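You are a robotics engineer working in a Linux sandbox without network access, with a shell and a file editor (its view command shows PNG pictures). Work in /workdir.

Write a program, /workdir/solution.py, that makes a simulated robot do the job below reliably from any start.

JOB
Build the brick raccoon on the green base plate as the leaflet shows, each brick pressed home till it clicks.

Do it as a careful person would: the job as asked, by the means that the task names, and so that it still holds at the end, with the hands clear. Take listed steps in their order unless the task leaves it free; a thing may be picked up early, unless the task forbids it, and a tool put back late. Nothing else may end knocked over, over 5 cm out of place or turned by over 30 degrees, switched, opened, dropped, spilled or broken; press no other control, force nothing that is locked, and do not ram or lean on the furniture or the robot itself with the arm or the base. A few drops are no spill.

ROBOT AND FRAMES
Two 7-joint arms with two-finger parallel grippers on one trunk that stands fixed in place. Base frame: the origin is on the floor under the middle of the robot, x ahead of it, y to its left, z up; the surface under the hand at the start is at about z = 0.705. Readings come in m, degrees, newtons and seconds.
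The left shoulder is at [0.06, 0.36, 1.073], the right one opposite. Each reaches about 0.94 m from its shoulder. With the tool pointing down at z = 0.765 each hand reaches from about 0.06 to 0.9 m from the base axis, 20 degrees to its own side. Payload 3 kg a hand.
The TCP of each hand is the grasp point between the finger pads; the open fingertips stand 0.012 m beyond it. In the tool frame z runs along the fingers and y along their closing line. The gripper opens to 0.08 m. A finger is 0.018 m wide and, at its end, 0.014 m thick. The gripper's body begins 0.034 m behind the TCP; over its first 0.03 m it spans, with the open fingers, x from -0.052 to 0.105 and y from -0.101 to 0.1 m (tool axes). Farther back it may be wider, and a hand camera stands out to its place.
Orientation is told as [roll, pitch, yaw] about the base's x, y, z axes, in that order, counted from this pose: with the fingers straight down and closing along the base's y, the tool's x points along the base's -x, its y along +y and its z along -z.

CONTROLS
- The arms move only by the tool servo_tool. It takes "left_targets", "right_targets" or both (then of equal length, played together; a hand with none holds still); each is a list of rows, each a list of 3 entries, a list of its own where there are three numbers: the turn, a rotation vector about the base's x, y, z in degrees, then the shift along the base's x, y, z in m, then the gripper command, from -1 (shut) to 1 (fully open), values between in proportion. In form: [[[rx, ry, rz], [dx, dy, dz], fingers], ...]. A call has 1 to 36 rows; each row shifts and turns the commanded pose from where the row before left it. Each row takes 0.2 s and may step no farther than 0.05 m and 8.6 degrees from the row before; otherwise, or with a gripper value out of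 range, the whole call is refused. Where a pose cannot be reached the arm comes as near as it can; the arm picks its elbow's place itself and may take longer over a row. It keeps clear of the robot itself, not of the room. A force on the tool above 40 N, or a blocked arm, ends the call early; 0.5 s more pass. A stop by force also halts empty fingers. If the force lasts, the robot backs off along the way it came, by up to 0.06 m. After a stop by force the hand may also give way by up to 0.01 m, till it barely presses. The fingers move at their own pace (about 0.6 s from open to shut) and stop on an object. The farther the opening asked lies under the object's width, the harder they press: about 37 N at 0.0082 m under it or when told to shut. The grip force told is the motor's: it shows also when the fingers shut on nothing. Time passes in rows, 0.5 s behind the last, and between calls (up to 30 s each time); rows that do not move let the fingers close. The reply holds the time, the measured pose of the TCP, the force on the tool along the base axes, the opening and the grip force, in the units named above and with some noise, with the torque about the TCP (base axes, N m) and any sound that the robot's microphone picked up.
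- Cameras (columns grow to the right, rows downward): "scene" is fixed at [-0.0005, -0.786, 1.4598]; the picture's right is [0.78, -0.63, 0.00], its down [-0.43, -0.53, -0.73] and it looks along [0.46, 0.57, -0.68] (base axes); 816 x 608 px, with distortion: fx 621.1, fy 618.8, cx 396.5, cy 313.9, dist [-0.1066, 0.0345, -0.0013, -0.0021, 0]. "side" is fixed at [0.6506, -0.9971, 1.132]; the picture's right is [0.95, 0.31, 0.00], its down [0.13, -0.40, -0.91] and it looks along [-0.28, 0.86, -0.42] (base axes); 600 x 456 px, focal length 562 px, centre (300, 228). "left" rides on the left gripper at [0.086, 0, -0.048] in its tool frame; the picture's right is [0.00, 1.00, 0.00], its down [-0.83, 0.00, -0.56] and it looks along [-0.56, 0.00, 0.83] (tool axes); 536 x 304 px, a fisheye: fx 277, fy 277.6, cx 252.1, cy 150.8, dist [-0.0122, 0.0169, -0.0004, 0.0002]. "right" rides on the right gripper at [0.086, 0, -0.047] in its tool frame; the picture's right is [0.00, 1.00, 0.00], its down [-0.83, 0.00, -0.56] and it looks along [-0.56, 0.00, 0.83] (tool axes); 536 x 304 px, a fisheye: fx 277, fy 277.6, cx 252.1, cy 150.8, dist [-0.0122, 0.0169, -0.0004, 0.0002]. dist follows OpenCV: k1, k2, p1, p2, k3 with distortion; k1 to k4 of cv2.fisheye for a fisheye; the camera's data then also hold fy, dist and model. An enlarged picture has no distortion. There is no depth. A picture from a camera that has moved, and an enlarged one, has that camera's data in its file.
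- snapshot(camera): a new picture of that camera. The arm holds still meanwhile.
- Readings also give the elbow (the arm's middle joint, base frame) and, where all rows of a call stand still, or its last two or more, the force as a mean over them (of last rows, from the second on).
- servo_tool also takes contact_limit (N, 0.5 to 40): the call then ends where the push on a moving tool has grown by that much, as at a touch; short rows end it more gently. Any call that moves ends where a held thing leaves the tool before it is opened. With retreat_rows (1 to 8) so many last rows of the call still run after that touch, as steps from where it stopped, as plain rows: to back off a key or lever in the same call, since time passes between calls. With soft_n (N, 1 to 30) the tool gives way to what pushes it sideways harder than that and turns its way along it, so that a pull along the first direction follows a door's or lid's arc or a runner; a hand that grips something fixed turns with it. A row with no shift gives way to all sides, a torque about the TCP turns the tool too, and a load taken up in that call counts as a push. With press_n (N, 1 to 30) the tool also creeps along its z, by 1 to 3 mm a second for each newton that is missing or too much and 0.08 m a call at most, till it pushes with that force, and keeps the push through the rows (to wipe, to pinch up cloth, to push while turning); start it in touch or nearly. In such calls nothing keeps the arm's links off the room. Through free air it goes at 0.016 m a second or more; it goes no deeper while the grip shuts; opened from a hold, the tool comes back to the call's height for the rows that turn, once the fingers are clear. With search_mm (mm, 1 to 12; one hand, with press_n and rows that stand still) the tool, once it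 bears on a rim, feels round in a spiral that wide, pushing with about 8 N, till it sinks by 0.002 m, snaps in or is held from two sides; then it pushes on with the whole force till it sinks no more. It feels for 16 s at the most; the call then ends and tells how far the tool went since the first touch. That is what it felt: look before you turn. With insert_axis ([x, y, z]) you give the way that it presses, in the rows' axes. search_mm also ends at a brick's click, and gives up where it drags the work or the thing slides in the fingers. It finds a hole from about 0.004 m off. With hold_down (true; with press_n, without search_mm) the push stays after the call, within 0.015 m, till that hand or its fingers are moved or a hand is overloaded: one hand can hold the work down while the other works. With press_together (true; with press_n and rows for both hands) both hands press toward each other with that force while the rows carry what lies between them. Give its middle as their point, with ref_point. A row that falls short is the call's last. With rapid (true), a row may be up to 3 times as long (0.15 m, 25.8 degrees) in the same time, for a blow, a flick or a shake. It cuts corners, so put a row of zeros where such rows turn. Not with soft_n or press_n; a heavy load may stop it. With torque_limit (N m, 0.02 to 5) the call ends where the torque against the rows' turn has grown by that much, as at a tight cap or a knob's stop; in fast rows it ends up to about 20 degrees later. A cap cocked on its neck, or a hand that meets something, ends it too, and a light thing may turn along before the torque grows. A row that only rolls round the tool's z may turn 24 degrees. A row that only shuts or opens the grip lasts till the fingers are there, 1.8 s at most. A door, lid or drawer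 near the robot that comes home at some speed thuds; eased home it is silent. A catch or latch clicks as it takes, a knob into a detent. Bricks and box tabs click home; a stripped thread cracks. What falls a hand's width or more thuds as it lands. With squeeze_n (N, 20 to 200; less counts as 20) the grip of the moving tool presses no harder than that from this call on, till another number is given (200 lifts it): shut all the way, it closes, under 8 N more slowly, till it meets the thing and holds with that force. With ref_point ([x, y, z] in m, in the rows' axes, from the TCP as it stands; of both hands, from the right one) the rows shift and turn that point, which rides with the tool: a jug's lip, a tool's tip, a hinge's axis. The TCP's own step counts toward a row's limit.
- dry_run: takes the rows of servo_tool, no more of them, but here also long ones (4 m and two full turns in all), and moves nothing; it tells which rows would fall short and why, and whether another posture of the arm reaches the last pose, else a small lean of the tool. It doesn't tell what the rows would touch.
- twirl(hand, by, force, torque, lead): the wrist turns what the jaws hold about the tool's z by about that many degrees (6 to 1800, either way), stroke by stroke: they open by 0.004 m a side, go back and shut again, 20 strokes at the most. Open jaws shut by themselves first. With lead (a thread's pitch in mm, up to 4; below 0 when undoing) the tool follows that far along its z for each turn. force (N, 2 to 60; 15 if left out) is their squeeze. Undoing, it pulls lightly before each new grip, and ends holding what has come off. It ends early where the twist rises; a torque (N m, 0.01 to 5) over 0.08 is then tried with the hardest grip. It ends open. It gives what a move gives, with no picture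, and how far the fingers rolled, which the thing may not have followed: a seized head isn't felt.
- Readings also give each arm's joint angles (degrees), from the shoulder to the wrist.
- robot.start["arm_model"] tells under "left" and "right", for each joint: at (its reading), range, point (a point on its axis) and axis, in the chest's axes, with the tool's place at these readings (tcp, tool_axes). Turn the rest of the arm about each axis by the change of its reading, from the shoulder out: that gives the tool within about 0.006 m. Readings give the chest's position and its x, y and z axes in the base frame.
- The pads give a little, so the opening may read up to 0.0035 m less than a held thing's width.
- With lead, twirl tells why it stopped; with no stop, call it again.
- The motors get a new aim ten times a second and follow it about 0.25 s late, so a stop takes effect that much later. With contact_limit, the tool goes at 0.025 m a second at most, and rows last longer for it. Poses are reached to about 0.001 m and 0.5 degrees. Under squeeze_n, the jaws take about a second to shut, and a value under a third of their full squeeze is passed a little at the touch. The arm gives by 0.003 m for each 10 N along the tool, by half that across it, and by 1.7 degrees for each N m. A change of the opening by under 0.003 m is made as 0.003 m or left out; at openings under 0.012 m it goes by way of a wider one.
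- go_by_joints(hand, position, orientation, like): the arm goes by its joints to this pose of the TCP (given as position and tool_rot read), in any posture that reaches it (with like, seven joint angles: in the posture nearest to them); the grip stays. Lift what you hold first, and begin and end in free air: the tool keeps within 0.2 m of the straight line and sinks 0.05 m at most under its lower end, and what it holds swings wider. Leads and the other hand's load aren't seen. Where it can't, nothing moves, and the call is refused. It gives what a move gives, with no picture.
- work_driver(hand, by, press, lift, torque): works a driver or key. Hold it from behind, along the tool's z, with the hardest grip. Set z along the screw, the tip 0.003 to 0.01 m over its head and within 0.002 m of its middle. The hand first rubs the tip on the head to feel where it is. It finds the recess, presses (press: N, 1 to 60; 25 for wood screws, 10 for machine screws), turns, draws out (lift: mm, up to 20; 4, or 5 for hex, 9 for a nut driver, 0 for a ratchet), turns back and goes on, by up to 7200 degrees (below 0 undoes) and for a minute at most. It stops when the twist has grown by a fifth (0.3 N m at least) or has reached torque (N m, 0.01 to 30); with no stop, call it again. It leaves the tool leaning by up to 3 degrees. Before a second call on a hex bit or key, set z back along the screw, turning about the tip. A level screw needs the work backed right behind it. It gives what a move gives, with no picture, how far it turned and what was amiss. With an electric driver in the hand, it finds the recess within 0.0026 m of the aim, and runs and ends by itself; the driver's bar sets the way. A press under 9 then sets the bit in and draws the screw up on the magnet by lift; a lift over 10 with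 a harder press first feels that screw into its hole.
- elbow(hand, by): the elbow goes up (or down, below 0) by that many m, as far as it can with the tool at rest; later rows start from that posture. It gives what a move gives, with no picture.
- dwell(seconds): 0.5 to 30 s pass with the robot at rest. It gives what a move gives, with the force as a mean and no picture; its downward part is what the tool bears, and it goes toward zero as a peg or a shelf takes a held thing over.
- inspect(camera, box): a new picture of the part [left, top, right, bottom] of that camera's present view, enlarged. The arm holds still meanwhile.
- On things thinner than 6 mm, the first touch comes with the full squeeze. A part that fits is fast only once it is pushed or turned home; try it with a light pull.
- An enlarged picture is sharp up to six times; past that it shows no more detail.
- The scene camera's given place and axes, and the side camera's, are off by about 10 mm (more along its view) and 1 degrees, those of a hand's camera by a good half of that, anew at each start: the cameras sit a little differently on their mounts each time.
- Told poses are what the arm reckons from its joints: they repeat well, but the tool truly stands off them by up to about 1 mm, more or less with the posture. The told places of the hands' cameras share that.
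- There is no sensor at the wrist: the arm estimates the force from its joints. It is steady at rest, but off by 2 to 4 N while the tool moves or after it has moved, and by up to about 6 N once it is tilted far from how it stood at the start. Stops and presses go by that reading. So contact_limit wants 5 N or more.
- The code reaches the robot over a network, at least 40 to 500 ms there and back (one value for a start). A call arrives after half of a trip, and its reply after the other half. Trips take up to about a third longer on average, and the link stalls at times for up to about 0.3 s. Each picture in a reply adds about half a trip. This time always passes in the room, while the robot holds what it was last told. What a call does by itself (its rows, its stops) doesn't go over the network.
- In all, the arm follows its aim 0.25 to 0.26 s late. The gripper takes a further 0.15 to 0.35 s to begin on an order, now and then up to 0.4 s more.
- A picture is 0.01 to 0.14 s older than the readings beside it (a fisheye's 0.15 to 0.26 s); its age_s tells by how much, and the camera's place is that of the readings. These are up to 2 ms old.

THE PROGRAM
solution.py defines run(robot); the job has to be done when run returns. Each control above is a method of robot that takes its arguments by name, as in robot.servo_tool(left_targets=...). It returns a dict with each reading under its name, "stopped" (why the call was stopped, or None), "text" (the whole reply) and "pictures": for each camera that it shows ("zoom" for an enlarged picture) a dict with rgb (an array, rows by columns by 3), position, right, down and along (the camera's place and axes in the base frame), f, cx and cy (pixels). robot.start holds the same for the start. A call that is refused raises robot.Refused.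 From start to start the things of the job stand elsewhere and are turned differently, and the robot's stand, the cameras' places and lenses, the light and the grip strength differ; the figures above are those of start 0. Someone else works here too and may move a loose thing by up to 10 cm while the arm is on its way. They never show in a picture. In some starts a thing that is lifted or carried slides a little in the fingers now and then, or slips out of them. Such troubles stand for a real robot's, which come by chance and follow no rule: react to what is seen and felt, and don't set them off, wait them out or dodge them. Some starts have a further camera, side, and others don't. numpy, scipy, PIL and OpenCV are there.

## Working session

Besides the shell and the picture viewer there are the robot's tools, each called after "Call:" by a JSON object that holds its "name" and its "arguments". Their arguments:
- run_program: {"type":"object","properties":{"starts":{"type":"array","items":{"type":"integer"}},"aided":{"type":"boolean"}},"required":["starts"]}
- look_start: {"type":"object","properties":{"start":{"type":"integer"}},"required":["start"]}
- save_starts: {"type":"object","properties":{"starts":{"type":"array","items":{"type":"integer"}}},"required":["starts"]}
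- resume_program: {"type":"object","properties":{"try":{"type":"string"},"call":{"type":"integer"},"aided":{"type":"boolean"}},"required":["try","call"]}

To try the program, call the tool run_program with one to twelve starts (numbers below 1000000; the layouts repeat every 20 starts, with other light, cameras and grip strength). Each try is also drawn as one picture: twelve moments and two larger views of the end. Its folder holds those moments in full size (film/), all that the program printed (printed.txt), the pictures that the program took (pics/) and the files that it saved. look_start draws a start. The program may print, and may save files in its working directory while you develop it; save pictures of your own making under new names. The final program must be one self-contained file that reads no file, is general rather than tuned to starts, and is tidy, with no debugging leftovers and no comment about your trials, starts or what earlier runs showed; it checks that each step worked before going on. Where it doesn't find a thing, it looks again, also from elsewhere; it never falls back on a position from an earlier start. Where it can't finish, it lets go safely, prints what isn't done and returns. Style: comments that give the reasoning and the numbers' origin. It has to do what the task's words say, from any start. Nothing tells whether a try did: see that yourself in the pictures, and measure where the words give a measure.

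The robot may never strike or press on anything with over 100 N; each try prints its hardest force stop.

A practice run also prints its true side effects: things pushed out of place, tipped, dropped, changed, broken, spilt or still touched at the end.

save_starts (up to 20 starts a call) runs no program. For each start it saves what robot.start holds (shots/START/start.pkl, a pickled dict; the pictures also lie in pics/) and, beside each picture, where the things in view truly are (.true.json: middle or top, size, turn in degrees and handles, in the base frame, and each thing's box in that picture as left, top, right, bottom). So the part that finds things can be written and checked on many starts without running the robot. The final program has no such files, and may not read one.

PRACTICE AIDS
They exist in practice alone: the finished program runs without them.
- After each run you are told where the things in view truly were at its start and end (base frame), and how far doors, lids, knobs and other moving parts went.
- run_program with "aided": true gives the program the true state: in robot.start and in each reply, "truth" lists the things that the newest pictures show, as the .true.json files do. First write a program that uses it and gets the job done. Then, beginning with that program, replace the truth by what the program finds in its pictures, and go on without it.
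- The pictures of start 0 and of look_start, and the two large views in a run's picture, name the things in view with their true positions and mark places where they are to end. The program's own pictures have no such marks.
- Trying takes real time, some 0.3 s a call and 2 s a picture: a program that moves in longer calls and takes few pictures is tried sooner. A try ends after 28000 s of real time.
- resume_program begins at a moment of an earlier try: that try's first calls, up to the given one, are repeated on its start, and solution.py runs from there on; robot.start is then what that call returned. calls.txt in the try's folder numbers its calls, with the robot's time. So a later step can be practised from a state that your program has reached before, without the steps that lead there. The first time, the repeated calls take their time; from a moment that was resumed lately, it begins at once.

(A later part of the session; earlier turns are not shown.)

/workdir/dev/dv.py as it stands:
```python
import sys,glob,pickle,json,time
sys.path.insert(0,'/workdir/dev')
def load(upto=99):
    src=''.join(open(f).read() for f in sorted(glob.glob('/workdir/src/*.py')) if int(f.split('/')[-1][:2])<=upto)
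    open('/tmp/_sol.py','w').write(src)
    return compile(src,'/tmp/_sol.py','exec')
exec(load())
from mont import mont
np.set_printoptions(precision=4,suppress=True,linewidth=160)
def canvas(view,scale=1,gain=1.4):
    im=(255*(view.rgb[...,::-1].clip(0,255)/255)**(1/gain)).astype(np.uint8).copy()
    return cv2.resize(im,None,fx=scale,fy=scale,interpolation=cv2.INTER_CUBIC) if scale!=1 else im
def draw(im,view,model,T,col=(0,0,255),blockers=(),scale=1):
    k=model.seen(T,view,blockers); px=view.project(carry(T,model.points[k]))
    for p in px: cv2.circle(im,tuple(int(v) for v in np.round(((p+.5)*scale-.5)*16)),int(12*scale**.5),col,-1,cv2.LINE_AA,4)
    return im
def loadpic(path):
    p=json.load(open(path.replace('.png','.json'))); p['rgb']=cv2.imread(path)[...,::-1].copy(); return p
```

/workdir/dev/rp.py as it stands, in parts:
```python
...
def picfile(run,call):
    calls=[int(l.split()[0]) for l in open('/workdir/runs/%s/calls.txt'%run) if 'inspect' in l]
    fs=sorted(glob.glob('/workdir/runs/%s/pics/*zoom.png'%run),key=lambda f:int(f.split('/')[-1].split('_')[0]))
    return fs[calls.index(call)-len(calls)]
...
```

```bash
cd /workdir && cat src/40_arm.py && cat src/12_raccoon.py
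```

```text
# ---- The arms

FINGERS_DOWN = np.diag([-1.0, 1.0, -1.0])
WIDEST = 0.08
SHUT = 0.0


def tool_pose(place, yaw=0.0, pitch=0.0, roll=0.0):
    """A pose of the TCP; the angles count from fingers down, as in the readings."""
    return pose(place, Rotation.from_euler("xyz", [roll, pitch, yaw], degrees=True).as_matrix() @ FINGERS_DOWN)


def heading_of(tool):
    """Yaw of a tool pose, taken from its closing line, which stays level when the hand pitches."""
    return float(np.degrees(np.arctan2(-tool[0, 1], tool[1, 1])))


def leans(tool):
    """Whether the hand is more than 25 degrees from upright, as it only is for fallen bricks."""
    return tool[2, 2] > -0.9


class Link:
    """Makes the robot's calls and counts the sounds that their replies tell of."""

    def __init__(self, robot):
        self.robot, self.start, self.sounds = robot, robot.start, collections.Counter()

    def call(self, name, **arguments):
        reply = getattr(self.robot, name)(**arguments)
        for heard in re.findall(r"heard:.*", reply["text"]):
            self.sounds.update(re.findall(r"click|pop", heard))
        return reply

    @property
    def joined(self):
        """How many bricks are home, going by ear: each clicks as it gets there and pops if it comes loose."""
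        return self.sounds["click"] - self.sounds["pop"]


class Arm:
    """One arm with its gripper and camera. The rows of servo_tool build on the commanded pose, kept in `aim`."""

    def __init__(self, link, side):
        self.link, self.side, self.reply = link, side, link.start
        self.sign = 1 if side == "left" else -1
        self.lens = link.start["pictures"][side]
        self.mount = inverse(self.tool) @ camera_pose(self.lens)
        self.correction = np.eye(4)
        self.opening = WIDEST
        self.aim = self.tool
        joints = link.start["arm_model"][side]
        points = np.array(joints["point"])
        self.shoulder = np.array(link.start["chest position"]) + points[0]
        self.stretch = norm(points[3] - points[1]) + norm(points[4] - points[3])
        to_wrist = points[4] - joints["tcp"]
        self.wrist_behind = -float(to_wrist @ joints["tool_axes"][2])
        self.wrist_aside = float(np.sqrt(to_wrist @ to_wrist - self.wrist_behind ** 2))

    @property
    def tool(self):
        roll, pitch, yaw = self.reply[self.side + "_tool_rot"]
        return tool_pose(self.reply[self.side + "_position"], yaw, pitch, roll)

    @property
    def width(self):
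        return self.reply[self.side + "_grip_width"]

    @property
    def force(self):
        return np.array(self.reply[self.side + "_ft_force"])

    def slack(self, tool):
        """By how much the wrist stays within the stretched arm's length at this pose."""
        apart = tool[:3, 3] - self.wrist_behind * tool[:3, 2] - self.shoulder
        along = apart @ tool[:3, 2]
        return self.stretch - np.hypot(along, norm(apart - along * tool[:3, 2]) - self.wrist_aside)

    def bearing(self, place):
        return float(np.degrees(np.arctan2(*(place - self.shoulder)[1::-1])))

    def twist(self, tool):
        """The last joint's angle at this pose, counted from the middle of its range (-209 to 119 degrees)."""
        return wrap(heading_of(tool) - self.bearing(tool[:3, 3]) + 45 * self.sign)

    def reaches(self, tool):
        """The last joint has 164 degrees each way, of which 20 are left for the elbow's swing and 24 for a lean."""
        return self.slack(tool) > 12 * MM and abs(self.twist(tool)) < 144 - 24 * leans(tool)

    def spine(self, tool):
        """Points through the wrist and the forearm, which are about 0.06 m thick round them."""
        behind = tool[:3, 3] - np.outer([0.15, 0.25, self.wrist_behind], tool[:3, 2])
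        toward = self.shoulder - behind[-1]
        wrist = behind[-1] + self.wrist_aside * unit(toward - (toward @ tool[:3, 2]) * tool[:3, 2])
        return np.vstack([behind, wrist, wrist + 0.1 * unit(self.shoulder + 0.3 * UP - wrist)])

    def drawn_in(self, tool):
        """The pose, moved toward the shoulder as far as it takes to be reached at ease."""
        inward = unit((self.shoulder - tool[:3, 3]) * [1, 1, 0])
        for _ in range(60):
            if self.slack(tool) > 25 * MM:
                break
            tool = pose(inward * 0.01) @ tool
        return tool

    def between(self, start, end, pace):
        """Poses along a straight way, turning the way round that keeps the last joint within its range."""
        yaw = heading_of(start)
        sweep = self.twist(end) - self.twist(start) + wrap(self.bearing(end[:3, 3]) - self.bearing(start[:3, 3]))
        lean = turn_vector(turn(UP, -yaw - sweep) @ end[:3, :3] @ start[:3, :3].T @ turn(UP, yaw))
        shift = end[:3, 3] - start[:3, 3]
        count = int(max(1, np.ceil(norm(shift) / pace), np.ceil((abs(sweep) + norm(lean)) / 8.0)))
        return [pose(start[:3, 3] + share * shift,
                     turn(UP, yaw + share * sweep) @ turn(lean, share) @ turn(UP, -yaw) @ start[:3, :3])
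                for share in np.arange(1, count + 1) / count]

    def follow(self, poses, pushing=False, **options):
        """Play the poses as rows; False if the arm was stopped or fell short."""
        for first in range(0, len(poses), 36):
            rows = []
            for T in poses[first:first + 36]:
                rows.append([turn_vector(T[:3, :3] @ self.aim[:3, :3].T).round(5).tolist(),
                             (T[:3, 3] - self.aim[:3, 3]).round(7).tolist(), 2 * self.opening / WIDEST - 1])
                self.aim = T
            self.reply = self.link.call("servo_tool", **{self.side + "_targets": rows}, **options)
            miss = 0.0 if pushing else norm((self.tool - self.aim)[:3, 3])
            if self.reply["stopped"] or "commanded pose is now" in self.reply["text"] or miss > 6 * MM:
                self.aim = self.tool        # the next rows build on where the arm has got to
                return False
            # The joints move in ticks that scatter the TCP by about 0.3 mm round its command. Making up for
            # each miss in full would double that, so small misses go into a running mean.
            if not pushing:
                self.aim = blend(self.aim, self.tool, 1.0 if miss > 1.5 * MM else 0.35)
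        return True

    def go(self, *targets, opening=None, pace=0.04, rest=1, **options):
        """Straight ways through the targets, at `pace` m a row, with `rest` still rows to settle."""
        self.opening = self.opening if opening is None else opening
        poses = [self.aim]
        for target in targets:
            poses += self.between(poses[-1], target, pace)
        return self.follow(poses[1:] + poses[-1:] * rest, **options)

    def home_in(self, target, tolerance, tries):
        """Go to a pose close by, anew while the TCP stands farther beside it than the tolerance."""
        for _ in range(tries):
            if norm((self.tool - target)[:2, 3]) < tolerance and norm((self.tool - target)[:3, 3]) < 1.0 * MM:
                break
            self.go(target)

    def raise_elbow(self):
        """Left alone, the elbow drifts sideways from move to move, till a joint of the shoulder is at its end."""
        sideways = unit(np.cross(UP, self.tool[:3, 3] - self.wrist_behind * self.tool[:3, 2] - self.shoulder))
        if abs((self.reply[self.side + "_elbow"] - self.shoulder) @ sideways) > 0.06:
            self.reply = self.link.call("elbow", hand=self.side, by=0.2)

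    @property
    def wound_up(self):
        """Whether the first and third joint have swung half round against each other, near to their ends."""
        return abs(self.reply[self.side + "_joint angles"][2]) > 90

    def unwind(self):
        """Take the plain posture of the resting place, with the upper arm and the forearm untwisted."""
        self.reply = self.link.call("go_by_joints", hand=self.side, like=[-21, -27, 0, 149, 0, 58, -21],
                                    position=self.reply[self.side + "_position"],
                                    orientation=self.reply[self.side + "_tool_rot"])
        self.aim = self.tool

    def fingers(self):
        """The fingers as they stand now, as solids that hide things from the camera."""
        half = self.width / 2
        spans = [(-0.01, 0.0095, half - 0.5 * MM, half + 0.016), (-0.04, -0.008, half + 0.004, half + 0.028)]
        return [(block((-0.011, min(sign * a, sign * b), low), (0.011, max(sign * a, sign * b), high)), self.tool)
                for low, high, a, b in spans for sign in (1, -1)]

    def look(self, point, radius):
        """An enlarged picture with the point in its middle and `radius` round it."""
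        sight = carry(inverse(self.tool @ self.mount @ self.correction), point)
        depth = max(sight[2], 0.02)
        reply = self.link.call("inspect", camera=self.side, box=zoom_box(self.lens, sight[:2] / depth, radius / depth))
        return View(reply["pictures"]["zoom"], self.correction)


def zoom_box(lens, middle, half):
    """The fisheye box whose enlargement is the square round `middle` (both as tangents of the view angle).

    The enlargement is the smallest undistorted square about the box, so a flat box sets it by its width.
    """
    rows, columns = lens["rgb"].shape[:2]
    matrix = np.array([[lens["f"], 0, lens["cx"]], [0, lens["fy"], lens["cy"]], [0, 0, 1]])

    def misses(box):
        grid = np.array([[(x, box[2] + y) for x in np.linspace(box[0], box[1], 5) for y in (-8, 8)]])
        flat = cv2.fisheye.undistortPoints(grid, matrix, np.asarray(lens["dist"], float))[0]
        low, high = flat.min(0), flat.max(0)
        return [low[0] - middle[0] + half, high[0] - middle[0] - half, (low[1] + high[1]) / 2 - middle[1]]

    left, right, row = least_squares(misses, [columns * 0.4, columns * 0.6, rows / 2], diff_step=1e-3,
                                     bounds=([0, 40, 8], [columns - 40, columns, rows - 8])).x
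    return [int(min(left, right - 30)), int(row - 8), int(np.ceil(right)), int(row + 8)]


# ---- The leaflet

class Slot:
    """Where the leaflet puts a brick, in the plate's frame: x along the plate, y to the back."""

    def __init__(self, step, colour, shape, x, y=0, yaw=0):
        self.step, self.colour, self.shape, self.solid = step, colour, shape, SHAPES[shape]
        self.pose = pose((x * PITCH, y * PITCH, PLATE_HEIGHT + (step - 2) * HEIGHT), yaw=yaw)

    def seats(self):
        """The studs that the brick sits on, in its own frame."""
        studs = np.vstack([SHAPES["plate"].studs] + [carry(other.pose, other.solid.studs) for other in RACCOON])
        studs = carry(inverse(self.pose), studs)
        return studs[((studs > self.solid.low) & (studs < self.solid.high)).all(1)]

    def __str__(self):
        return f"step {self.step}: {self.colour} {self.shape} at stud {self.pose[0, 3] / PITCH:+.0f}"


# The leaflet's steps 2 to 9, a layer each (step 1 is the bare plate). Places are in studs from the plate's
# middle. Within a step the middle brick goes first, so that none has to be fitted in between two others.
RACCOON = [Slot(*row) for row in (
    (2, "black", "2x3", -3, -0.5, 90), (2, "black", "2x3", 1, -0.5, 90), (2, "grey", "2x2", 4),
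    (3, "grey", "2x6", -1), (3, "black", "2x2", 4),
    (4, "white", "2x2", -1), (4, "grey", "2x2", -3), (4, "grey", "2x2", 1), (4, "grey", "2x2", 4),
    (5, "white", "2x2", -1), (5, "grey", "slope", -3, 0, 180), (5, "grey", "slope", 1), (5, "black", "slope", 4),
    (6, "white", "2x6", -1),
    (7, "grey", "2x2", -1), (7, "black", "2x2", -3), (7, "black", "2x2", 1),
    (8, "grey", "2x6", -1),
    (9, "black", "slope", -3), (9, "black", "slope", 1, 0, 180))]
```

```bash
cd /workdir && ls runs/051_start331 && cat dev/show.sh && bash dev/show.sh 051_start331 423 470 260
```

```text
calls.txt
film
film.png
log.txt
pics
printed.txt
solution.py
state_102.pkl
state_128.pkl
state_153.pkl
state_172.pkl
state_191.pkl
state_215.pkl
state_234.pkl
state_264.pkl
state_295.pkl
state_327.pkl
state_347.pkl
state_36.pkl
state_380.pkl
state_402.pkl
state_423.pkl
state_58.pkl
state_80.pkl
verbose.txt
#!/bin/bash
cd /workdir; awk -F'[][ ]' -v a=$2 -v b=$3 '$2>=a && $2<=b' runs/$1/log.txt runs/$1/verbose.txt | sort -s -t'[' -k2,2n | sed -e 's/  */ /g' -e 's/ cpu [0-9.]*//' -e "s/{'pushing': True}/P/" -e 's/ w 0.03.. True//' | cut -c1-${4:-200}
[423 741s] track {} ('q 0.73', '(0.7148 0.0075 0.7051 y31.4)', 'tilt', [-0.19, 0.09], 'last 0.73')
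[423 741s] finish True joined 16 built 16 
[423 741s] == FILL step 7: black 2x2 at stud +1
[423 741s] PLAN step 7: black 2x2 at stud +1 -> ('right', 'black', '2x2', '(0.5642 -0.4734 0.7044 y13.9)', 'grip', [0.0, 0.0, 19.5], 'open 41', 'cost 0.1', 'slot')
[424 746s] right 18 {} tool [ 564.6 -474.1 813.9] aim-tool [-0.28 0.44 0.01] [ 0.19 0.05 -0.09] F [-0.8 -0.1 0.1] J 16
[425 746s] notice [('black', '2x2', 0.87, 0.23)] patches 0 missing []
[425 746s] PLAN step 7: black 2x2 at stud +1 -> ('right', 'black', '2x2', '(0.5642 -0.4733 0.7043 y13.9)', 'grip', [0.0, 0.0, 19.5], 'open 41', 'cost 0.1', 'slot')
[426 749s] right 5 {} tool [ 564.2 -473.1 750.2] aim-tool [ 0.01 -0.13 -0.34] [-0.11 -0.09 -0.03] F [-0.3 0.2 0.2] J 16
[427 751s] right 2 {'contact_limit': 9} tool [ 564.5 -473.4 724.2] aim-tool [-0.18 0.06 -0.27] [-0.11 -0.09 -0.03] F [-1.4 0.5 -2. ] J 16
[428 753s] pick True w 0.0309
[428 753s] right 2 {} tool [ 564.4 -473.2 724.2] aim-tool [-0.05 -0.09 -0.18] [ 0.1 0.05 -0.02] F [-0.4 0.1 -1.3] J 16
[429 757s] right 20 {} tool [728.6 16.5 857.2] aim-tool [-0.11 -0.43 -0.26] [ 0.06 0.03 -0.22] F [-1.1 -1.1 -1. ] J 16
[430 757s] held q 0.83 [-0.23 0.26 -0.72] mm rot [-0. -0. 0.]
[430 757s] track {} ('q 0.82', '(0.7145 0.0073 0.7055 y31.2)', 'tilt', [-0.11, 0.05], 'last 0.64')
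[431 760s] right 3 {'contact_limit': 8} tool [730. 15.5 834. ] aim-tool [-0.53 0.36 -0.22] [0.05 0.03 0.02] F [-0.7 0.1 -1.5] J 16
[432 760s] held q 0.91 [-0.68 0.13 7.88] mm rot [-0. 25.94 0.01]
[432 760s] track {} ('q 0.82', '(0.7148 0.0080 0.7057 y31.4)', 'tilt', [0.03, -0.08], 'last 0.72')
[433 764s] right 11 {} tool [606.8 35.2 764.9] aim-tool [-0.3 0.14 0.37] [-0.09 -0.08 0.01] F [-1. 0. -1.3] J 16
[434 764s] held q 0.83 [ 2.87 -0.03 -6.94] mm rot [ -0. -25.34 -0. ]
[435 767s] right 5 {'contact_limit': 8} tool [609.6 37.4 724.2] aim-tool [-0.5 -0.29 -0.22] [-0.09 0.02 0.06] F [-1.1 0.7 1.3] J 16
[436 768s] right 2 {} tool [609.4 37.1 723.7] aim-tool [-0.19 0.01 0.18] [-0.06 0.01 0.04] F [0.5 0.6 0.4] J 16
[437 770s] REGRIP put aside
[437 770s] PLAN step 7: black 2x2 at stud +1 -> ('left', 'black', '2x2', '(0.6098 0.0380 0.7048 y-58.8)', 'grip', [0.0, 0.0, 19.5], 'open 41', 'cost 0.0', 'slot')
[437 770s] right 3 {} tool [609.3 37.6 753.5] aim-tool [-0.06 -0.32 0.25] [-0.04 0.01 0.03] F [-0.6 0.2 -0.6] J 16
[438 775s] right 23 {} tool [ 418.9 -500.9 1049.7] aim-tool [0.71 0.59 0.19] [-0.06 -0.13 -0.06] F [-0.6 0.9 -0.7] J 16
[439 777s] elbow {'hand': 'right', 'by': 0.2} [-4, -28, -16, 149, -9, 58, -14] [0.4194, -0.5003, 1.0498] right hand out of reach, approached as far as the arm can: row 1
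[440 781s] left 20 {} tool [610.2 37.4 813.7] aim-tool [-0.26 0.36 0.39] [0.02 0.09 0.12] F [-0.2 -0.1 -0.6] w 0.0419 True J 16
[441 781s] notice [('black', '2x2', 0.83, 0.2)] patches 0 missing []
[441 781s] PLAN step 7: black 2x2 at stud +1 -> ('left', 'black', '2x2', '(0.6092 0.0383 0.7044 y-59.0)', 'grip', [0.0, 0.0, 19.5], 'open 41', 'cost 0.0', 'slot')
[442 784s] left 6 {} tool [609.6 38. 749.8] aim-tool [-0.23 0.2 0.01] [ 0.02 0.09 -0.02] F [0.4 0.4 0.2] w 0.0419 True J 16
[443 786s] left 2 {'contact_limit': 9} tool [609.6 37.4 723.9] aim-tool [-0.23 0.59 0.01] [ 0.02 0.09 -0.02] F [0.2 0.2 0.2] w 0.0419 True J 16
[444 789s] pick True w 0.0309
[444 789s] left 2 {} tool [609.6 37.9 723.9] aim-tool [-0.15 0.06 0.01] [ 0.17 -0.08 -0.01] F [ 0.3 -0.9 0.4] J 16
[445 793s] left 17 {} tool [728.5 16.6 857.1] aim-tool [-0.02 -0.2 -0.2 ] [0.14 0.01 0.25] F [-0.1 -1.3 0.5] J 16
[446 793s] held q 0.83 [ 0.19 0.34 -0.42] mm rot [-0. -0. 0.]
[446 793s] track {} ('q 0.69', '(0.7160 0.0079 0.7051 y30.8)', 'tilt', [-0.14, 0.03], 'last 0.36')
[447 795s] servo left 3 {'contact_limit': 8} pos [0.7315, 0.0163, 0.8497] F [0.0, -1.1, 0.8] w 0.0309 stopped in row 2 (left hand): the force on the tool changed by as much as was asked; the commanded pose now lies on the row's line, as far along as the tool g
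[447 795s] left 3 {'contact_limit': 8} tool [731.5 16.3 849.7] aim-tool [0. 0. 0.] [0. 0. 0.] F [ 0. -1.1 0.8] w 0.0309 False J 16
[448 797s] left 4 {} tool [729.8 16.1 856.2] aim-tool [ 0.19 -0.17 0.11] [-0.3 0.12 0.18] F [ 0.5 0.1 -1.4] J 16
[449 797s] held q 0.83 [-0.35 0.11 -0.43] mm rot [-0. -0. 0.]
[449 797s] track {} ('q 0.70', '(0.7163 0.0079 0.7052 y30.8)', 'tilt', [-0.08, 0.08], 'last 0.38')
[450 799s] servo left 3 {'contact_limit': 8} pos [0.7312, 0.0167, 0.8496] F [-0.8, 0.9, 0.3] w 0.0309 stopped in row 2 (left hand): the force on the tool changed by as much as was asked; the commanded pose now lies on the row's line, as far along as the tool g
[450 799s] left 3 {'contact_limit': 8} tool [731.2 16.7 849.6] aim-tool [0. 0. 0.] [0. 0. 0.] F [-0.8 0.9 0.3] w 0.0309 False J 16
[451 800s] left 4 {} tool [730.4 16.4 856. ] aim-tool [-0.11 -0.4 0.1 ] [ 0.18 -0.05 -0.13] F [ 0.3 0.5 -0.2] J 16
[452 800s] held q 0.82 [-0.17 -0.01 0.26] mm rot [-0. -0. -0.]
[452 800s] track {} ('q 0.70', '(0.7165 0.0077 0.7050 y30.8)', 'tilt', [-0.06, 0.11], 'last 0.37')
[453 803s] servo left 3 {'contact_limit': 8} pos [0.7315, 0.0163, 0.8452] F [0.7, -1.1, -0.8] w 0.0309 heard: click | stopped in row 2 (left hand): the force on the tool changed by as much as was asked; the commanded pose now lies on the row's line, as far alo
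[453 803s] left 3 {'contact_limit': 8} tool [731.5 16.3 845.2] aim-tool [0. 0. 0.] [0. 0. 0.] F [ 0.7 -1.1 -0.8] w 0.0309 False J 17
[454 805s] left 4 {} tool [730.7 15. 855.6] aim-tool [-0.19 0.36 0.42] [ 0.18 -0.05 -0.11] F [ 0.2 -0.2 -2.9] J 17
[455 805s] held q 0.86 [-0.57 0.18 -0.47] mm rot [-0. 0. 0.]
[455 805s] track {} None
[456 809s] servo left 11 {} pos [0.6725, 0.0266, 1.0101] F [1.1, -1.8, -4.0] w 0.0309 heard: pop
[456 809s] left 11 {} tool [ 672.5 26.6 1010.1] aim-tool [-0.73 0.16 -0.13] [-0.06 -0. 0.02] F [ 1.1 -1.8 -4. ] J 16
[457 809s] track {} None
[457 809s] track {'wide': True} None
[458 815s] left 6 {} tool [ 656.4 87.8 1009.9] aim-tool [ 0.07 -0.06 -0. ] [-0.06 -0. 0.02] F [ 1. -0.6 -3.6] J 16
[459 815s] track {} None
[459 815s] track {'wide': True} None
[460 822s] left 7 {} tool [ 655.2 -4.6 1009.9] aim-tool [ 0.27 0.11 -0. ] [-0.06 -0. 0.02] F [-0.3 -0.4 -2.8] J 16
[461 822s] track {} None
[461 822s] track {'wide': True} None
[462 829s] servo left 14 {} pos [0.6218, 0.0392, 0.8448] F [0.5, -0.6, 0.0] w 0.0312 stops so far: 1, the hardest at 40 N | stopped in row 10 (left hand): the force on the tool passed its limit at 40 N (the readings are from after the stop); the commanded pose
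[462 829s] left 14 {} tool [621.8 39.2 844.8] aim-tool [0. 0. 0.] [0. 0. 0.] F [ 0.5 -0.6 0. ] w 0.0312 False J 16
[463 829s] held q 0.80 [ 0.33 -0.37 -0.26] mm rot [ 0. 0. -0.01]
[464 831s] servo left 5 {'contact_limit': 8} pos [0.6223, 0.0389, 0.8448] F [0.9, -0.4, -0.2] w 0.0311 stops so far: 1, the hardest at 40 N | stopped in row 1 (left hand): the force on the tool changed by as much as was asked; the commanded pose now lies on th
[464 831s] left 5 {'contact_limit': 8} tool [622.3 38.9 844.8] aim-tool [0. 0. 0.] [0. 0. 0.] F [ 0.9 -0.4 -0.2] w 0.0311 False J 16
[465 832s] left 2 {} tool [622.3 38.9 844.8] aim-tool [0. 0. 0.] [ 0. 0. -0.33] F [ 0.6 -0.9 0.2] J 16
[466 833s] REGRIP put aside
[466 833s] left 3 {} tool [621.8 38.8 874.8] aim-tool [0.33 0.06 0. ] [ 0. 0. -0.21] F [-0.2 -0.8 -1.6] J 16
[467 838s] left 18 {} tool [ 420.4 500.2 1048.8] aim-tool [-0.26 -0.13 0.78] [-0.06 -0.13 0. ] F [ 0.4 -1.4 -1. ] J 16
[468 839s] elbow {'hand': 'left', 'by': 0.2} [-9, -27, -11, 149, -6, 58, -16] [0.4206, 0.4995, 1.0491] left hand out of reach, approached as far as the arm can: row 1 | stops so far: 1, the hardest at 40 N
```

```bash
cd /workdir && sed -n 280,302p src/60_build.py; cat dev/dbg.py; cat dev/rp.py
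```

```text
        height = carry(brick.pose, brick.solid.hull)[:, 2].max() + 0.01 - tips
        above = pose(height * upward / upward[2]) @ tool
        self.fresh = []
        there = self.travel(arm, above, move.opening) and arm.go(tool, contact_limit=9)
        if there:
            arm.go(arm.aim, opening=SHUT)
        if not (there and self.holding(move)):
            touched = arm.width > 5 * MM
            arm.go(arm.aim, opening=move.opening)
            self.rise(arm, 0.04)
            if touched:
                self.recheck(brick)
            return False
        self.scene.loose.remove(brick)
        brick.stray |= move.grip.askew
        # The pads have turned the brick square to them and centred it; its lean about the closing line has stayed.
        lean = turn_vector(inverse(arm.tool)[:3, :3] @ tool[:3, :3])[1]
        brick.pose = pose(axes=turn((0, 1, 0), lean)) @ inverse(move.grip.pose)
        self.move, self.held, self.sightings = move, brick, 0
        return True

    def let_go(self, move):
        arm = move.arm


# ---- development only
import pickle,time,traceback
np.set_printoptions(precision=4,suppress=True,linewidth=200)
_LOG=open('log.txt','w'); _N=[0,0.0]; _REC=[]
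def log(*a):
    print('[%d %.0fs]'%tuple(_N),*a,file=_LOG,flush=True)
def _p(T): return '(%.4f %.4f %.4f y%.1f)'%(*T[:3,3],yaw_of(T))
def _extra(r): return ' | '.join(l for l in r['text'].split('\n') if not l.startswith(('left_','right_','chest','time','left joints','right joints','picture','truth')) and l.strip())[:420]
class Spy:
    def __init__(s,robot): s.r=robot; s.start=robot.start; s.Refused=robot.Refused
    def __getattr__(s,name):
        def call(**k):
            r=getattr(s.r,name)(**k); _N[0]+=1; _N[1]=r.get('time',_N[1])
            if name=='servo_tool':
                side='left' if 'left_targets' in k else 'right'; o={a:b for a,b in k.items() if 'targets' not in a}; e=_extra(r)
                if e and e!='heard: click' and not e.startswith('stops so far') or '|' in e: log('  servo',side,len(k[side+'_targets']),o,'pos',r[side+'_position'],'F',r[side+'_ft_force'],'w',r[side+'_grip_width'],e)
            elif name!='inspect' or 'heard' in r['text']: log('  ',name,k,[int(a) for a in r.get(k.get('hand','')+'_joint angles',[])],r.get(k.get('hand','')+'_position'),_extra(r))
            return r
        return call
def _wrap(cls,name,after):
    f=getattr(cls,name) if cls else globals()[name]
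    def g(*a,**k):
        t=time.process_time(); r=f(*a,**k); after(r,time.process_time()-t,*a,**k); return r
    if cls: setattr(cls,name,g)
    else: globals()[name]=g
def _rel(T): return '%s mm rot %s'%((T[:3,3]*1000).round(2),turn_vector(T[:3,:3]).round(2))
_wrap(Builder,'calibrate',lambda r,t,s,arm: log('cal',arm.side,_rel(arm.correction),_p(s.scene.plate)))
_wrap(Builder,'survey',lambda r,t,s: log('survey',len(s.scene.loose),'missing',s.scene.missing(),'trays',[_p(T) for T in s.scene.trays],'plate',_p(s.scene.plate),'cpu %.0f'%t))
_wrap(Planner,'next_move',lambda m,t,s,slot: log('PLAN',slot,'->',m and (m.arm.side,m.brick.colour,m.brick.shape,_p(m.brick.pose),'grip',(m.grip.pose[:3,3]*1000).round(1).tolist(),'open %.0f'%(m.opening*1000),'cost %.1f'%m.cost,'slot' if m.slot else 'SHIFT '+_p(m.goal)),'cpu %.1f'%t))
_wrap(Scene,'notice',lambda r,t,s,*a: log('  notice',[(b.colour,b.shape,round(b.quality,2),round(b.shades[0],2)) for b in r[0]],'patches',len(r[1]),'missing',s.missing(),'cpu %.1f'%t))
_wrap(Scene,'track',lambda f,t,s,*a,**k: log('  track',k,f and ('q %.2f'%f.quality,_p(f.pose),'tilt',turn_vector(f.pose[:3,:3]@turn(UP,-yaw_of(f.pose)))[:2].round(2).tolist(),'last %.2f'%f.of(f.part==len(s.built))),'cpu %.1f'%t))
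_wrap(None,'held_pose',lambda f,t,view,arm,shape,exp,bl: log('  held q %.2f'%f.quality,_rel(inverse(arm.tool)@f.pose@inverse(exp)@arm.tool),'cpu %.1f'%t))
_wrap(Builder,'pick',lambda r,t,s,m: log('  pick',r,'w',m.arm.width))
_TR=[]
def _pr(r,t,s,arm,tool,*a,**k):
    log('  PRESS',r.clicked,'taken' if r.taken else 'BLOCKED',s.held and s.held.shape,'at (%.1f %.1f)'%tuple(carry(inverse(tool),r.touch)[:2]*1000),' '.join('%.1f|%.0f'%((T-tool)[2,3]*1000,F[2]) for T,F in _TR),'drift (%.1f %.1f)'%tuple((inverse(tool)@arm.tool)[:2,3]*1000))
_wrap(Builder,'press',_pr)
_wrap(Builder,'thumb',lambda r,t,s,slot: log('  THUMB',slot,r))
_wrap(Builder,'finish',lambda r,t,s,*a: log('  finish',r,'joined',s.link.joined,'built',len(s.scene.built),'' if r and s.link.joined==len(s.scene.built) else 'DOUBT'))
_wrap(Builder,'firm_up',lambda r,t,s,*a: log('FIRM done',s.link.joined,len(s.scene.built)))
_wrap(Builder,'put_aside',lambda r,t,s,*a: log('REGRIP put aside'))
_wrap(Builder,'take_aim',lambda r,t,s,*a: s.hanging and log('  HANGING'))
_wrap(Builder,'lost',lambda r,t,s,*a: log('LOST handled'))
_wrap(Builder,'search',lambda r,t,s,*a: log('SEARCH done, missing',s.scene.missing()))
_wrap(Builder,'find_building',lambda r,t,s,*a: log('FOUND building',_p(s.scene.plate)))
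_wrap(Scene,'find_fallen',lambda r,t,s,sights,point: log('STUDY',point.round(3),[(b.colour,b.shape,round(b.quality,2),b.middle.round(4).tolist(),'down',(-b.pose[2,:3]).round(2).tolist(),'STRAY' if b.stray else 'stands') for b in r],'missing',s.missing(),'cpu %.0f'%t))
def _pit(m,T): return 'p%.0f r%.0f tw%.0f'%(np.degrees(np.arcsin(T[2,0])),np.degrees(np.arcsin(T[2,1])),m.arm.twist(T))
_wrap(Planner,'rescue',lambda m,t,s,b: log('  RESCUE',m and (m.arm.side,'w%.0f/%.0f'%(m.grip.width*1000,m.opening*1000),_pit(m,b.pose@m.grip.pose),_pit(m,m.goal@m.grip.pose),'down',(-m.goal[2,:3]).round(2).tolist(),m.goal[:3,3].round(3).tolist(),'cost %.1f'%m.cost),'cpu %.0f'%t))
_run=run
def run(robot):
    try: _run(Spy(robot))
    except Exception:
        log(traceback.format_exc()); print(traceback.format_exc()[-600:])
def _dump(b):
    sc=b.scene
    def br(x): return x and dict(x.__dict__,solid=None)
    arms=[{k:(dict(v,rgb=np.zeros(v['rgb'].shape[:2]+(0,))) if k=='lens' else v) for k,v in a.__dict__.items() if k not in('link','reply')} for a in b.arms]
    extra={k:v for k,v in b.__dict__.items() if k not in ('robot','arms','active','scene','planner','held','fresh') and isinstance(v,(int,float,bool,np.ndarray,str))}
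    pickle.dump(dict(arms=arms,replies=[{k:v for k,v in a.reply.items() if k!='pictures'} for a in b.arms],active=b.active and b.active.side,held=br(b.held),extra=extra,
        scene=dict(plate=sc.plate,table=sc.table,trays=sc.trays,clutter=sc.clutter),loose=[br(x) for x in sc.loose],built=[RACCOON.index(s) for s in sc.built]),open('state_%d.pkl'%_N[0],'wb'))
def _restore(robot,d):
    b=object.__new__(Builder); b.link=Link(robot) if robot else None; b.arms=[]
    def br(x):
        if not x: return None
        o=object.__new__(Brick); o.__dict__.update(x); o.solid=SHAPES[o.shape]; return o
    for a,r in zip(d['arms'],d['replies']):
        o=object.__new__(Arm); o.__dict__.update(a); o.link=b.link; o.reply=r; b.arms.append(o)
    b.active={a.side:a for a in b.arms}.get(d['active']); b.held=br(d['held']); b.fresh=[]; b.__dict__.update(d['extra'])
    sc=b.scene=Scene(d['scene']['plate']); sc.__dict__.update(d['scene']); sc.loose=[br(x) for x in d['loose']]
    sc.count_built(len(d['built'])); b.move=None; b.hanging=False; b.slipped=getattr(b,'slipped',False)
    if b.link: b.link.sounds['click']=len(d['built'])
    b.planner=Planner(sc,b.arms); return b
def _before(cls,name,pre):
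    f=getattr(cls,name)
    def g(*a,**k): pre(*a,**k); return f(*a,**k)
    setattr(cls,name,g)
_before(Builder,'fill',lambda s,slot: (_dump(s),log('== FILL',slot)))
_VLOG=open('verbose.txt','w')
_before(Builder,'press',lambda *a,**k: _TR.clear())
def _fl(r,t,s,poses,**k):
    _TR.append((s.tool,s.force))
    print('[%d %.0fs]'%tuple(_N),s.side,len(poses),k,'tool',(s.tool[:3,3]*1000).round(2),'aim-tool',((s.aim-s.tool)[:3,3]*1000).round(2),turn_vector(s.aim[:3,:3]@s.tool[:3,:3].T).round(2),'F',s.force,'w',s.width,r,'J',s.link.joined,file=_VLOG,flush=True)
_wrap(Arm,'follow',_fl)
# replay helpers: state(run,call) -> builder ; pic(run,call,arm) -> view taken by that call
from dv import *
import os,re
_cwd=os.getcwd(); os.makedirs('/tmp/rp',exist_ok=True); os.chdir('/tmp/rp')
_d=open('/workdir/dev/dbg.py').read(); exec(_d[_d.index('def _restore'):_d.index('def _before')]); exec(_d[_d.index('def _p(T)'):_d.index('def _extra')]); exec(_d[_d.index('def _rel'):_d.index("_wrap(Builder,'calibrate'")])
os.chdir(_cwd)
def state(run,call):
    ns=sorted(int(re.findall(r'(\d+)\.pkl',f)[0]) for f in glob.glob('/workdir/runs/%s/state_*.pkl'%run)); n=max([k for k in ns if k<=call] or ns[:1])
    return _restore(None,pickle.load(open('/workdir/runs/%s/state_%d.pkl'%(run,n),'rb')))
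def picfile(run,call):
    calls=[int(l.split()[0]) for l in open('/workdir/runs/%s/calls.txt'%run) if 'inspect' in l]
    fs=sorted(glob.glob('/workdir/runs/%s/pics/*zoom.png'%run),key=lambda f:int(f.split('/')[-1].split('_')[0]))
    return fs[calls.index(call)-len(calls)]
def pic(run,call,arm,width=0.041):
    v=View(loadpic(picfile(run,call)),arm.correction); T=v.told@inverse(mount(run,arm))
    e=Rotation.from_matrix(T[:3,:3]@FINGERS_DOWN).as_euler('xyz',degrees=True)
    arm.reply=dict(arm.reply); arm.reply[arm.side+'_position']=T[:3,3]; arm.reply[arm.side+'_tool_rot']=e; arm.reply[arm.side+'_grip_width']=width
    return v

def mount(run,arm):
    if hasattr(arm,'mount'): return arm.mount
    d=pickle.load(open('/workdir/shots/%s/start.pkl'%run.split('start')[1],'rb')); r,p,y=d[arm.side+'_tool_rot']
    arm.mount=inverse(tool_pose(d[arm.side+'_position'],y,p,r))@camera_pose(d['pictures'][arm.side]); return arm.mount
rel=_rel; P=_p
def arm_at(b,run,c):
    L=[l for l in open('/workdir/runs/%s/verbose.txt'%run) if int(l[1:].split()[0])<c]
    return b.arms[L[-1].split()[2]=='right']
```

```bash
cd /workdir && cat > /tmp/v1.py <<'E'
import sys; sys.path.insert(0,'/workdir/dev')
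from rp import *
ims=[cv2.imread(picfile('051_start331',c)) for c in (430,432,446,452,455,457)]
ims=[cv2.resize(i,(600,600)) for i in ims]
cv2.imwrite('/workdir/view/a.png',np.vstack([np.hstack(ims[:3]),np.hstack(ims[3:])]))
E
cd dev && python /tmp/v1.py; cat /workdir/runs/051_start331/printed.txt | tail -30
```

```text
Not finished: the plate was not found again.
Not built: step 7: black 2x2 at stud +1.
Not built: step 8: grey 2x6 at stud -1.
Not built: step 9: black slope at stud -3.
Not built: step 9: black slope at stud +1.
```

View /workdir/view/a.png

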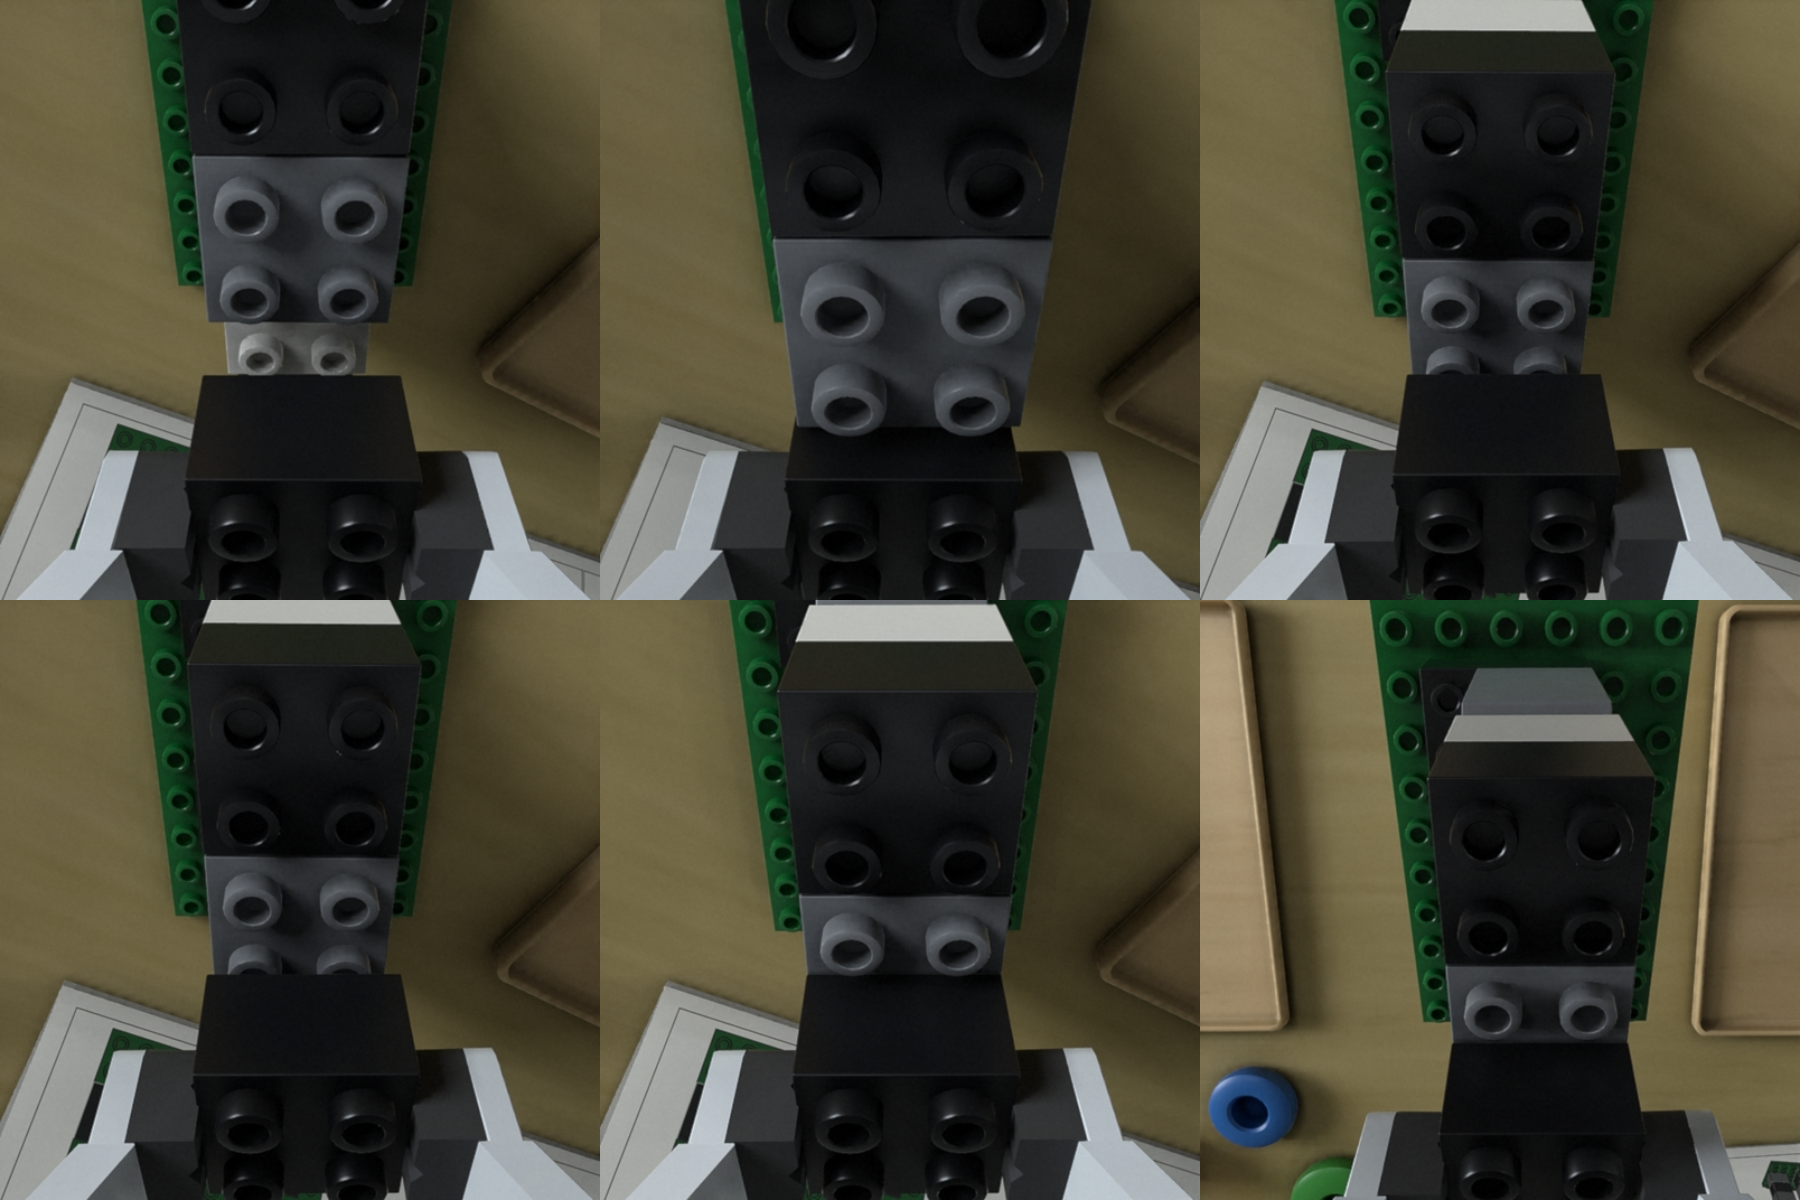

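```bash
cd /workdir && cat src/30_scene.py
```

```text
# ---- What is known about the table

CLUTTER_HEIGHT = 0.27   # taken for all other things on the table: the top of the leaflet, the tallest of them


def box_of(solid, T):
    """The upright box round a solid: x, y, heading (radians), half length, half width and the height of its top."""
    points = carry(T, solid.hull)
    middle, length, width, heading = box_round(points)
    return (*middle, np.radians(heading), length / 2, width / 2, points[:, 2].max())


def level_gaps(points, boxes):
    """How far each point is outside each box, seen from above."""
    dx, dy = (points[:, None, k] - boxes[:, k] for k in (0, 1))
    c, s = np.cos(boxes[:, 2]), np.sin(boxes[:, 2])
    return np.maximum(np.abs(dx * c + dy * s) - boxes[:, 3], np.abs(dy * c - dx * s) - boxes[:, 4])


def clearance(points, boxes):
    """The least room between the points and the boxes, beside or above them."""
    if not len(boxes):
        return np.inf
    return float(np.maximum(level_gaps(points, boxes), points[:, None, 2] - boxes[:, 5]).min())


class Scene:
    """All that is known about the table: the plate with what is built on it, the loose bricks and the obstacles."""

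    def __init__(self, plate):
        self.plate, self.table = plate, plate[2, 3]
        self.trays, self.loose, self.built = [], [], []
        self.clutter = np.zeros((0, 6))
        self.model = MODELS["plate"]

    def parts(self, slots=None):
        """The plate and the bricks on it as solids with their poses in the base frame."""
        slots = self.built if slots is None else slots
        return [(SHAPES["plate"], self.plate)] + [(slot.solid, self.plate @ slot.pose) for slot in slots]

    def count_built(self, count):
        """Take the leaflet's first so many bricks as built."""
        self.built = RACCOON[:count]
        self.model = Model([(SHAPES["plate"], np.eye(4))] + [(slot.solid, slot.pose) for slot in self.built])
        self.name_colours()

    def floor_at(self, point):
        in_tray = any((np.abs(carry(inverse(T), point)[:2]) < TRAY_HALF).all() for T in self.trays)
        return self.table + TRAY_FLOOR * in_tray

    def rims(self):
        """The trays' rims as boxes, with 1 mm more each side for how well they are known."""
        boxes = []
        for T, axis, sign in itertools.product(self.trays, (0, 1), (1, -1)):
            middle = T[:2, 3] + sign * TRAY_HALF[axis] * T[:2, axis]
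            boxes.append((*middle, np.radians(yaw_of(T) + 90 * axis), RIM_WIDTH / 2 + MM,
                          TRAY_HALF[1 - axis] + RIM_WIDTH / 2, self.table + RIM_HEIGHT))
        return boxes

    def floors(self):
        """The table's top and the trays' floors as boxes."""
        trays = [(*T[:2, 3], np.radians(yaw_of(T)), *TRAY_HALF, self.table + TRAY_FLOOR) for T in self.trays]
        return np.array(trays + [(0, 0, 0, 2, 2, self.table)])

    def boxes(self, loose=None, slots=None):
        """Boxes round the rims, the building and the loose bricks: all as they are, or only those given."""
        bricks = [brick.part for brick in (self.loose if loose is None else loose)]
        return np.array(self.rims() + [box_of(*part) for part in self.parts(slots) + bricks])

    def set_clutter(self, cells):
        boxes = [(x, y, 0, CELL / 2, CELL / 2, self.table + CLUTTER_HEIGHT) for x, y, _ in cells]
        self.clutter = np.array(boxes).reshape(-1, 6)

    def work_area(self, points, margin=0.0):
        """Which points lie in the strip of the table that the trays and the plate take up, grown by the margin."""
        rows = [T[0, 3] + sign * TRAY_HALF[0] for T in self.trays for sign in (1, -1)]
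        rows += [self.plate[0, 3] + reach for reach in ((-0.05, 0.05) if self.trays else (-0.2, 0.1))]
        return (points[..., 0] > min(rows) - margin) & (points[..., 0] < max(rows) + margin)

    def notice(self, colours, fingers, wanted):
        """Bring the loose bricks up to date from a view. Returns those seen in it and the unexplained patches."""
        view = colours.view
        for brick in list(self.loose):
            inside = silhouette(view, brick.solid, brick.pose, -3 * MM, upper=True)
            if view.shows(view.project(brick.middle), 10) and inside.any() and colours.wood[inside].mean() > 0.5:
                self.loose.remove(brick)
        blockers = self.parts() + fingers + [brick.part for brick in self.loose if brick.stray]
        found, patches = find_bricks(colours, self.floor_at, wanted, blockers, self.loose)
        seen = []
        for brick in found:
            known = [other for other in self.loose if brick.overlaps(other)]
            if known and brick.grain > 0.7 * known[0].grain and brick.quality < known[0].quality - 0.08:
                # A poorer sight than the one before tells only about the colour.
                if known[0].shape == brick.shape:
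                    known[0].shades += brick.shades
                continue
            if known and known[0].shape == brick.shape:
                brick.shades += known[0].shades
            self.loose = [other for other in self.loose if other not in known] + [brick]
            seen.append(brick)
        self.name_colours()
        return seen, patches

    def find_fallen(self, sights, point):
        """Add the missing bricks that views from all round a point show, whichever way up; returns them."""
        found = []
        for _ in self.missing():
            sure = [brick for brick in self.loose if brick.quality > 0.66 or brick in found]
            known = self.parts() + [brick.part for brick in sure if norm(brick.middle - point) < 0.25]
            bricks = [AllRound(sights, point, known, colour).find(shape, self.table)
                      for colour, shape in self.missing()]
            brick = max(filter(None, bricks), key=lambda brick: brick.quality, default=None)
            if brick is None:
                break
            floor, feet = self.floor_at(brick.middle), brick.solid.corners[brick.solid.corners[:, 2] < MM]
            brick.stray = np.abs(carry(brick.pose, feet)[:, 2] - floor).max() > 2 * MM
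            if not brick.stray:
                brick.pose = pose(np.append(brick.pose[:2, 3], floor), yaw=yaw_of(brick.pose))
            self.loose = [other for other in self.loose if not other.overlaps(brick)] + [brick]
            self.name_colours()
            found.append(brick)
        return found

    def hiding_places(self):
        """Places on the plate and on the building, where a fallen brick doesn't stand out from above."""
        beside = list(itertools.product((-0.045, 0.045), (-0.04, 0.04), [0]))
        places = carry(self.plate, [(x, 0, 0) for x in (-0.05, 0.0, 0.05)] + beside)
        boxes = np.array([box_of(*part) for part in self.parts()])
        places[:, 2] = np.where(level_gaps(places, boxes) < 5 * MM, boxes[:, 5], self.table).max(1) + 0.012
        return list(places)

    def name_colours(self):
        """Deal out the colours that are still wanted of each shape by the bricks' brightness."""
        for shape in QUARTERS:
            bricks = [brick for brick in self.loose if brick.shape == shape]
            wanted = [slot.colour for slot in RACCOON if slot.shape == shape and slot not in self.built]
            for brick in bricks:
                brick.colour = None
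            if bricks and wanted:
                costs = np.array([[brick.unlikeness(colour) ** 2 for colour in wanted] for brick in bricks])
                for row, column in zip(*linear_sum_assignment(costs)):
                    bricks[row].colour = wanted[column] if costs[row, column] < 0.27 ** 2 else None

    def missing(self):
        """Colour and shape of each brick that is still to be built and hasn't been found."""
        wanted = collections.Counter((slot.colour, slot.shape) for slot in RACCOON[len(self.built):])
        return list((wanted - collections.Counter((brick.colour, brick.shape) for brick in self.loose)).elements())

    def borders_agree(self, colours, plate, blockers):
        """Whether the plate ends where this pose puts its sides; the studs alone fit a whole pitch off too.

        Just inside there must be no wood (green may be lost in a lamp's glare), and just outside no green.
        """
        view, half = colours.view, SHAPES["plate"].high
        solids = [(slot.solid, plate @ slot.pose) for slot in self.built] + blockers
        strips = (-4 * MM, colours.wood), (13 * MM, colours.green)
        for axis, sign, (outward, wrong) in itertools.product((0, 1), (1, -1), strips):
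            points = np.full((15, 3), PLATE_HEIGHT)
            points[:, axis] = sign * (half[axis] + outward)
            points[:, 1 - axis] = np.linspace(-0.85, 0.85, 15) * half[1 - axis]
            points = carry(plate, points)
            points = points[view.shows(view.project(points), 4)]
            for solid, T in solids:
                points = points[~solid.hides(carry(inverse(T), points), carry(inverse(T), view.eye), 3 * MM)]
            if len(points) >= 4 and colours.at(wrong, points).mean() > 0.6:
                return False
        return True

    def track(self, colours, blockers, wide=False):
        """Find the building in a view, near its last place or (wide) anywhere. Returns the fit, or None."""
        view = colours.view
        blockers = blockers + [brick.part for brick in self.loose if norm(brick.middle - self.plate[:3, 3]) < 0.15]
        starts, shifts = [spun(self.plate, a) for a in (0, -2, 2, -4, 4)], lattice(9 * MM, 9 * MM)
        if wide:
            rows, columns = np.nonzero(colours.green)
            green = view.on_level(np.stack([columns, rows], 1), self.table + PLATE_HEIGHT)
            green = green[(np.linalg.norm(green - self.plate[:3, 3], axis=1) < 0.2) & self.work_area(green, 0.08)]
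            if len(green) < 200:
                return None
            middle = pose(np.append(np.median(green[:, :2], 0), self.table), self.plate[:3, :3])
            starts, shifts = [spun(middle, a) for a in range(-90, 90, 3)], lattice(0.04, 0.04, step=2 * MM)
        maps = EdgeMaps(view, carry(self.plate, self.model.middle))
        freedom, best = [4 * MM, 4 * MM, MM, 0.3, 0.3, 3], None
        for _, start in maps.best(self.model, starts, shifts, 2 + 3 * wide, blockers):
            fit = fit_model(self.model, start, [view], freedom, reach=2 * MM, blockers=blockers)
            if fit.quality > (best.quality if best else 0.5) and self.borders_agree(colours, fit.pose, blockers):
                best = fit
        if best:
            self.plate = pose(np.append(best.pose[:2, 3], self.table), yaw=yaw_of(best.pose))
        return best

    def find_again(self, colours, blockers):
        """Find the building in a view from above, in which it may have been moved."""
        return self.track(colours, blockers) or self.track(colours, blockers, wide=True)
```

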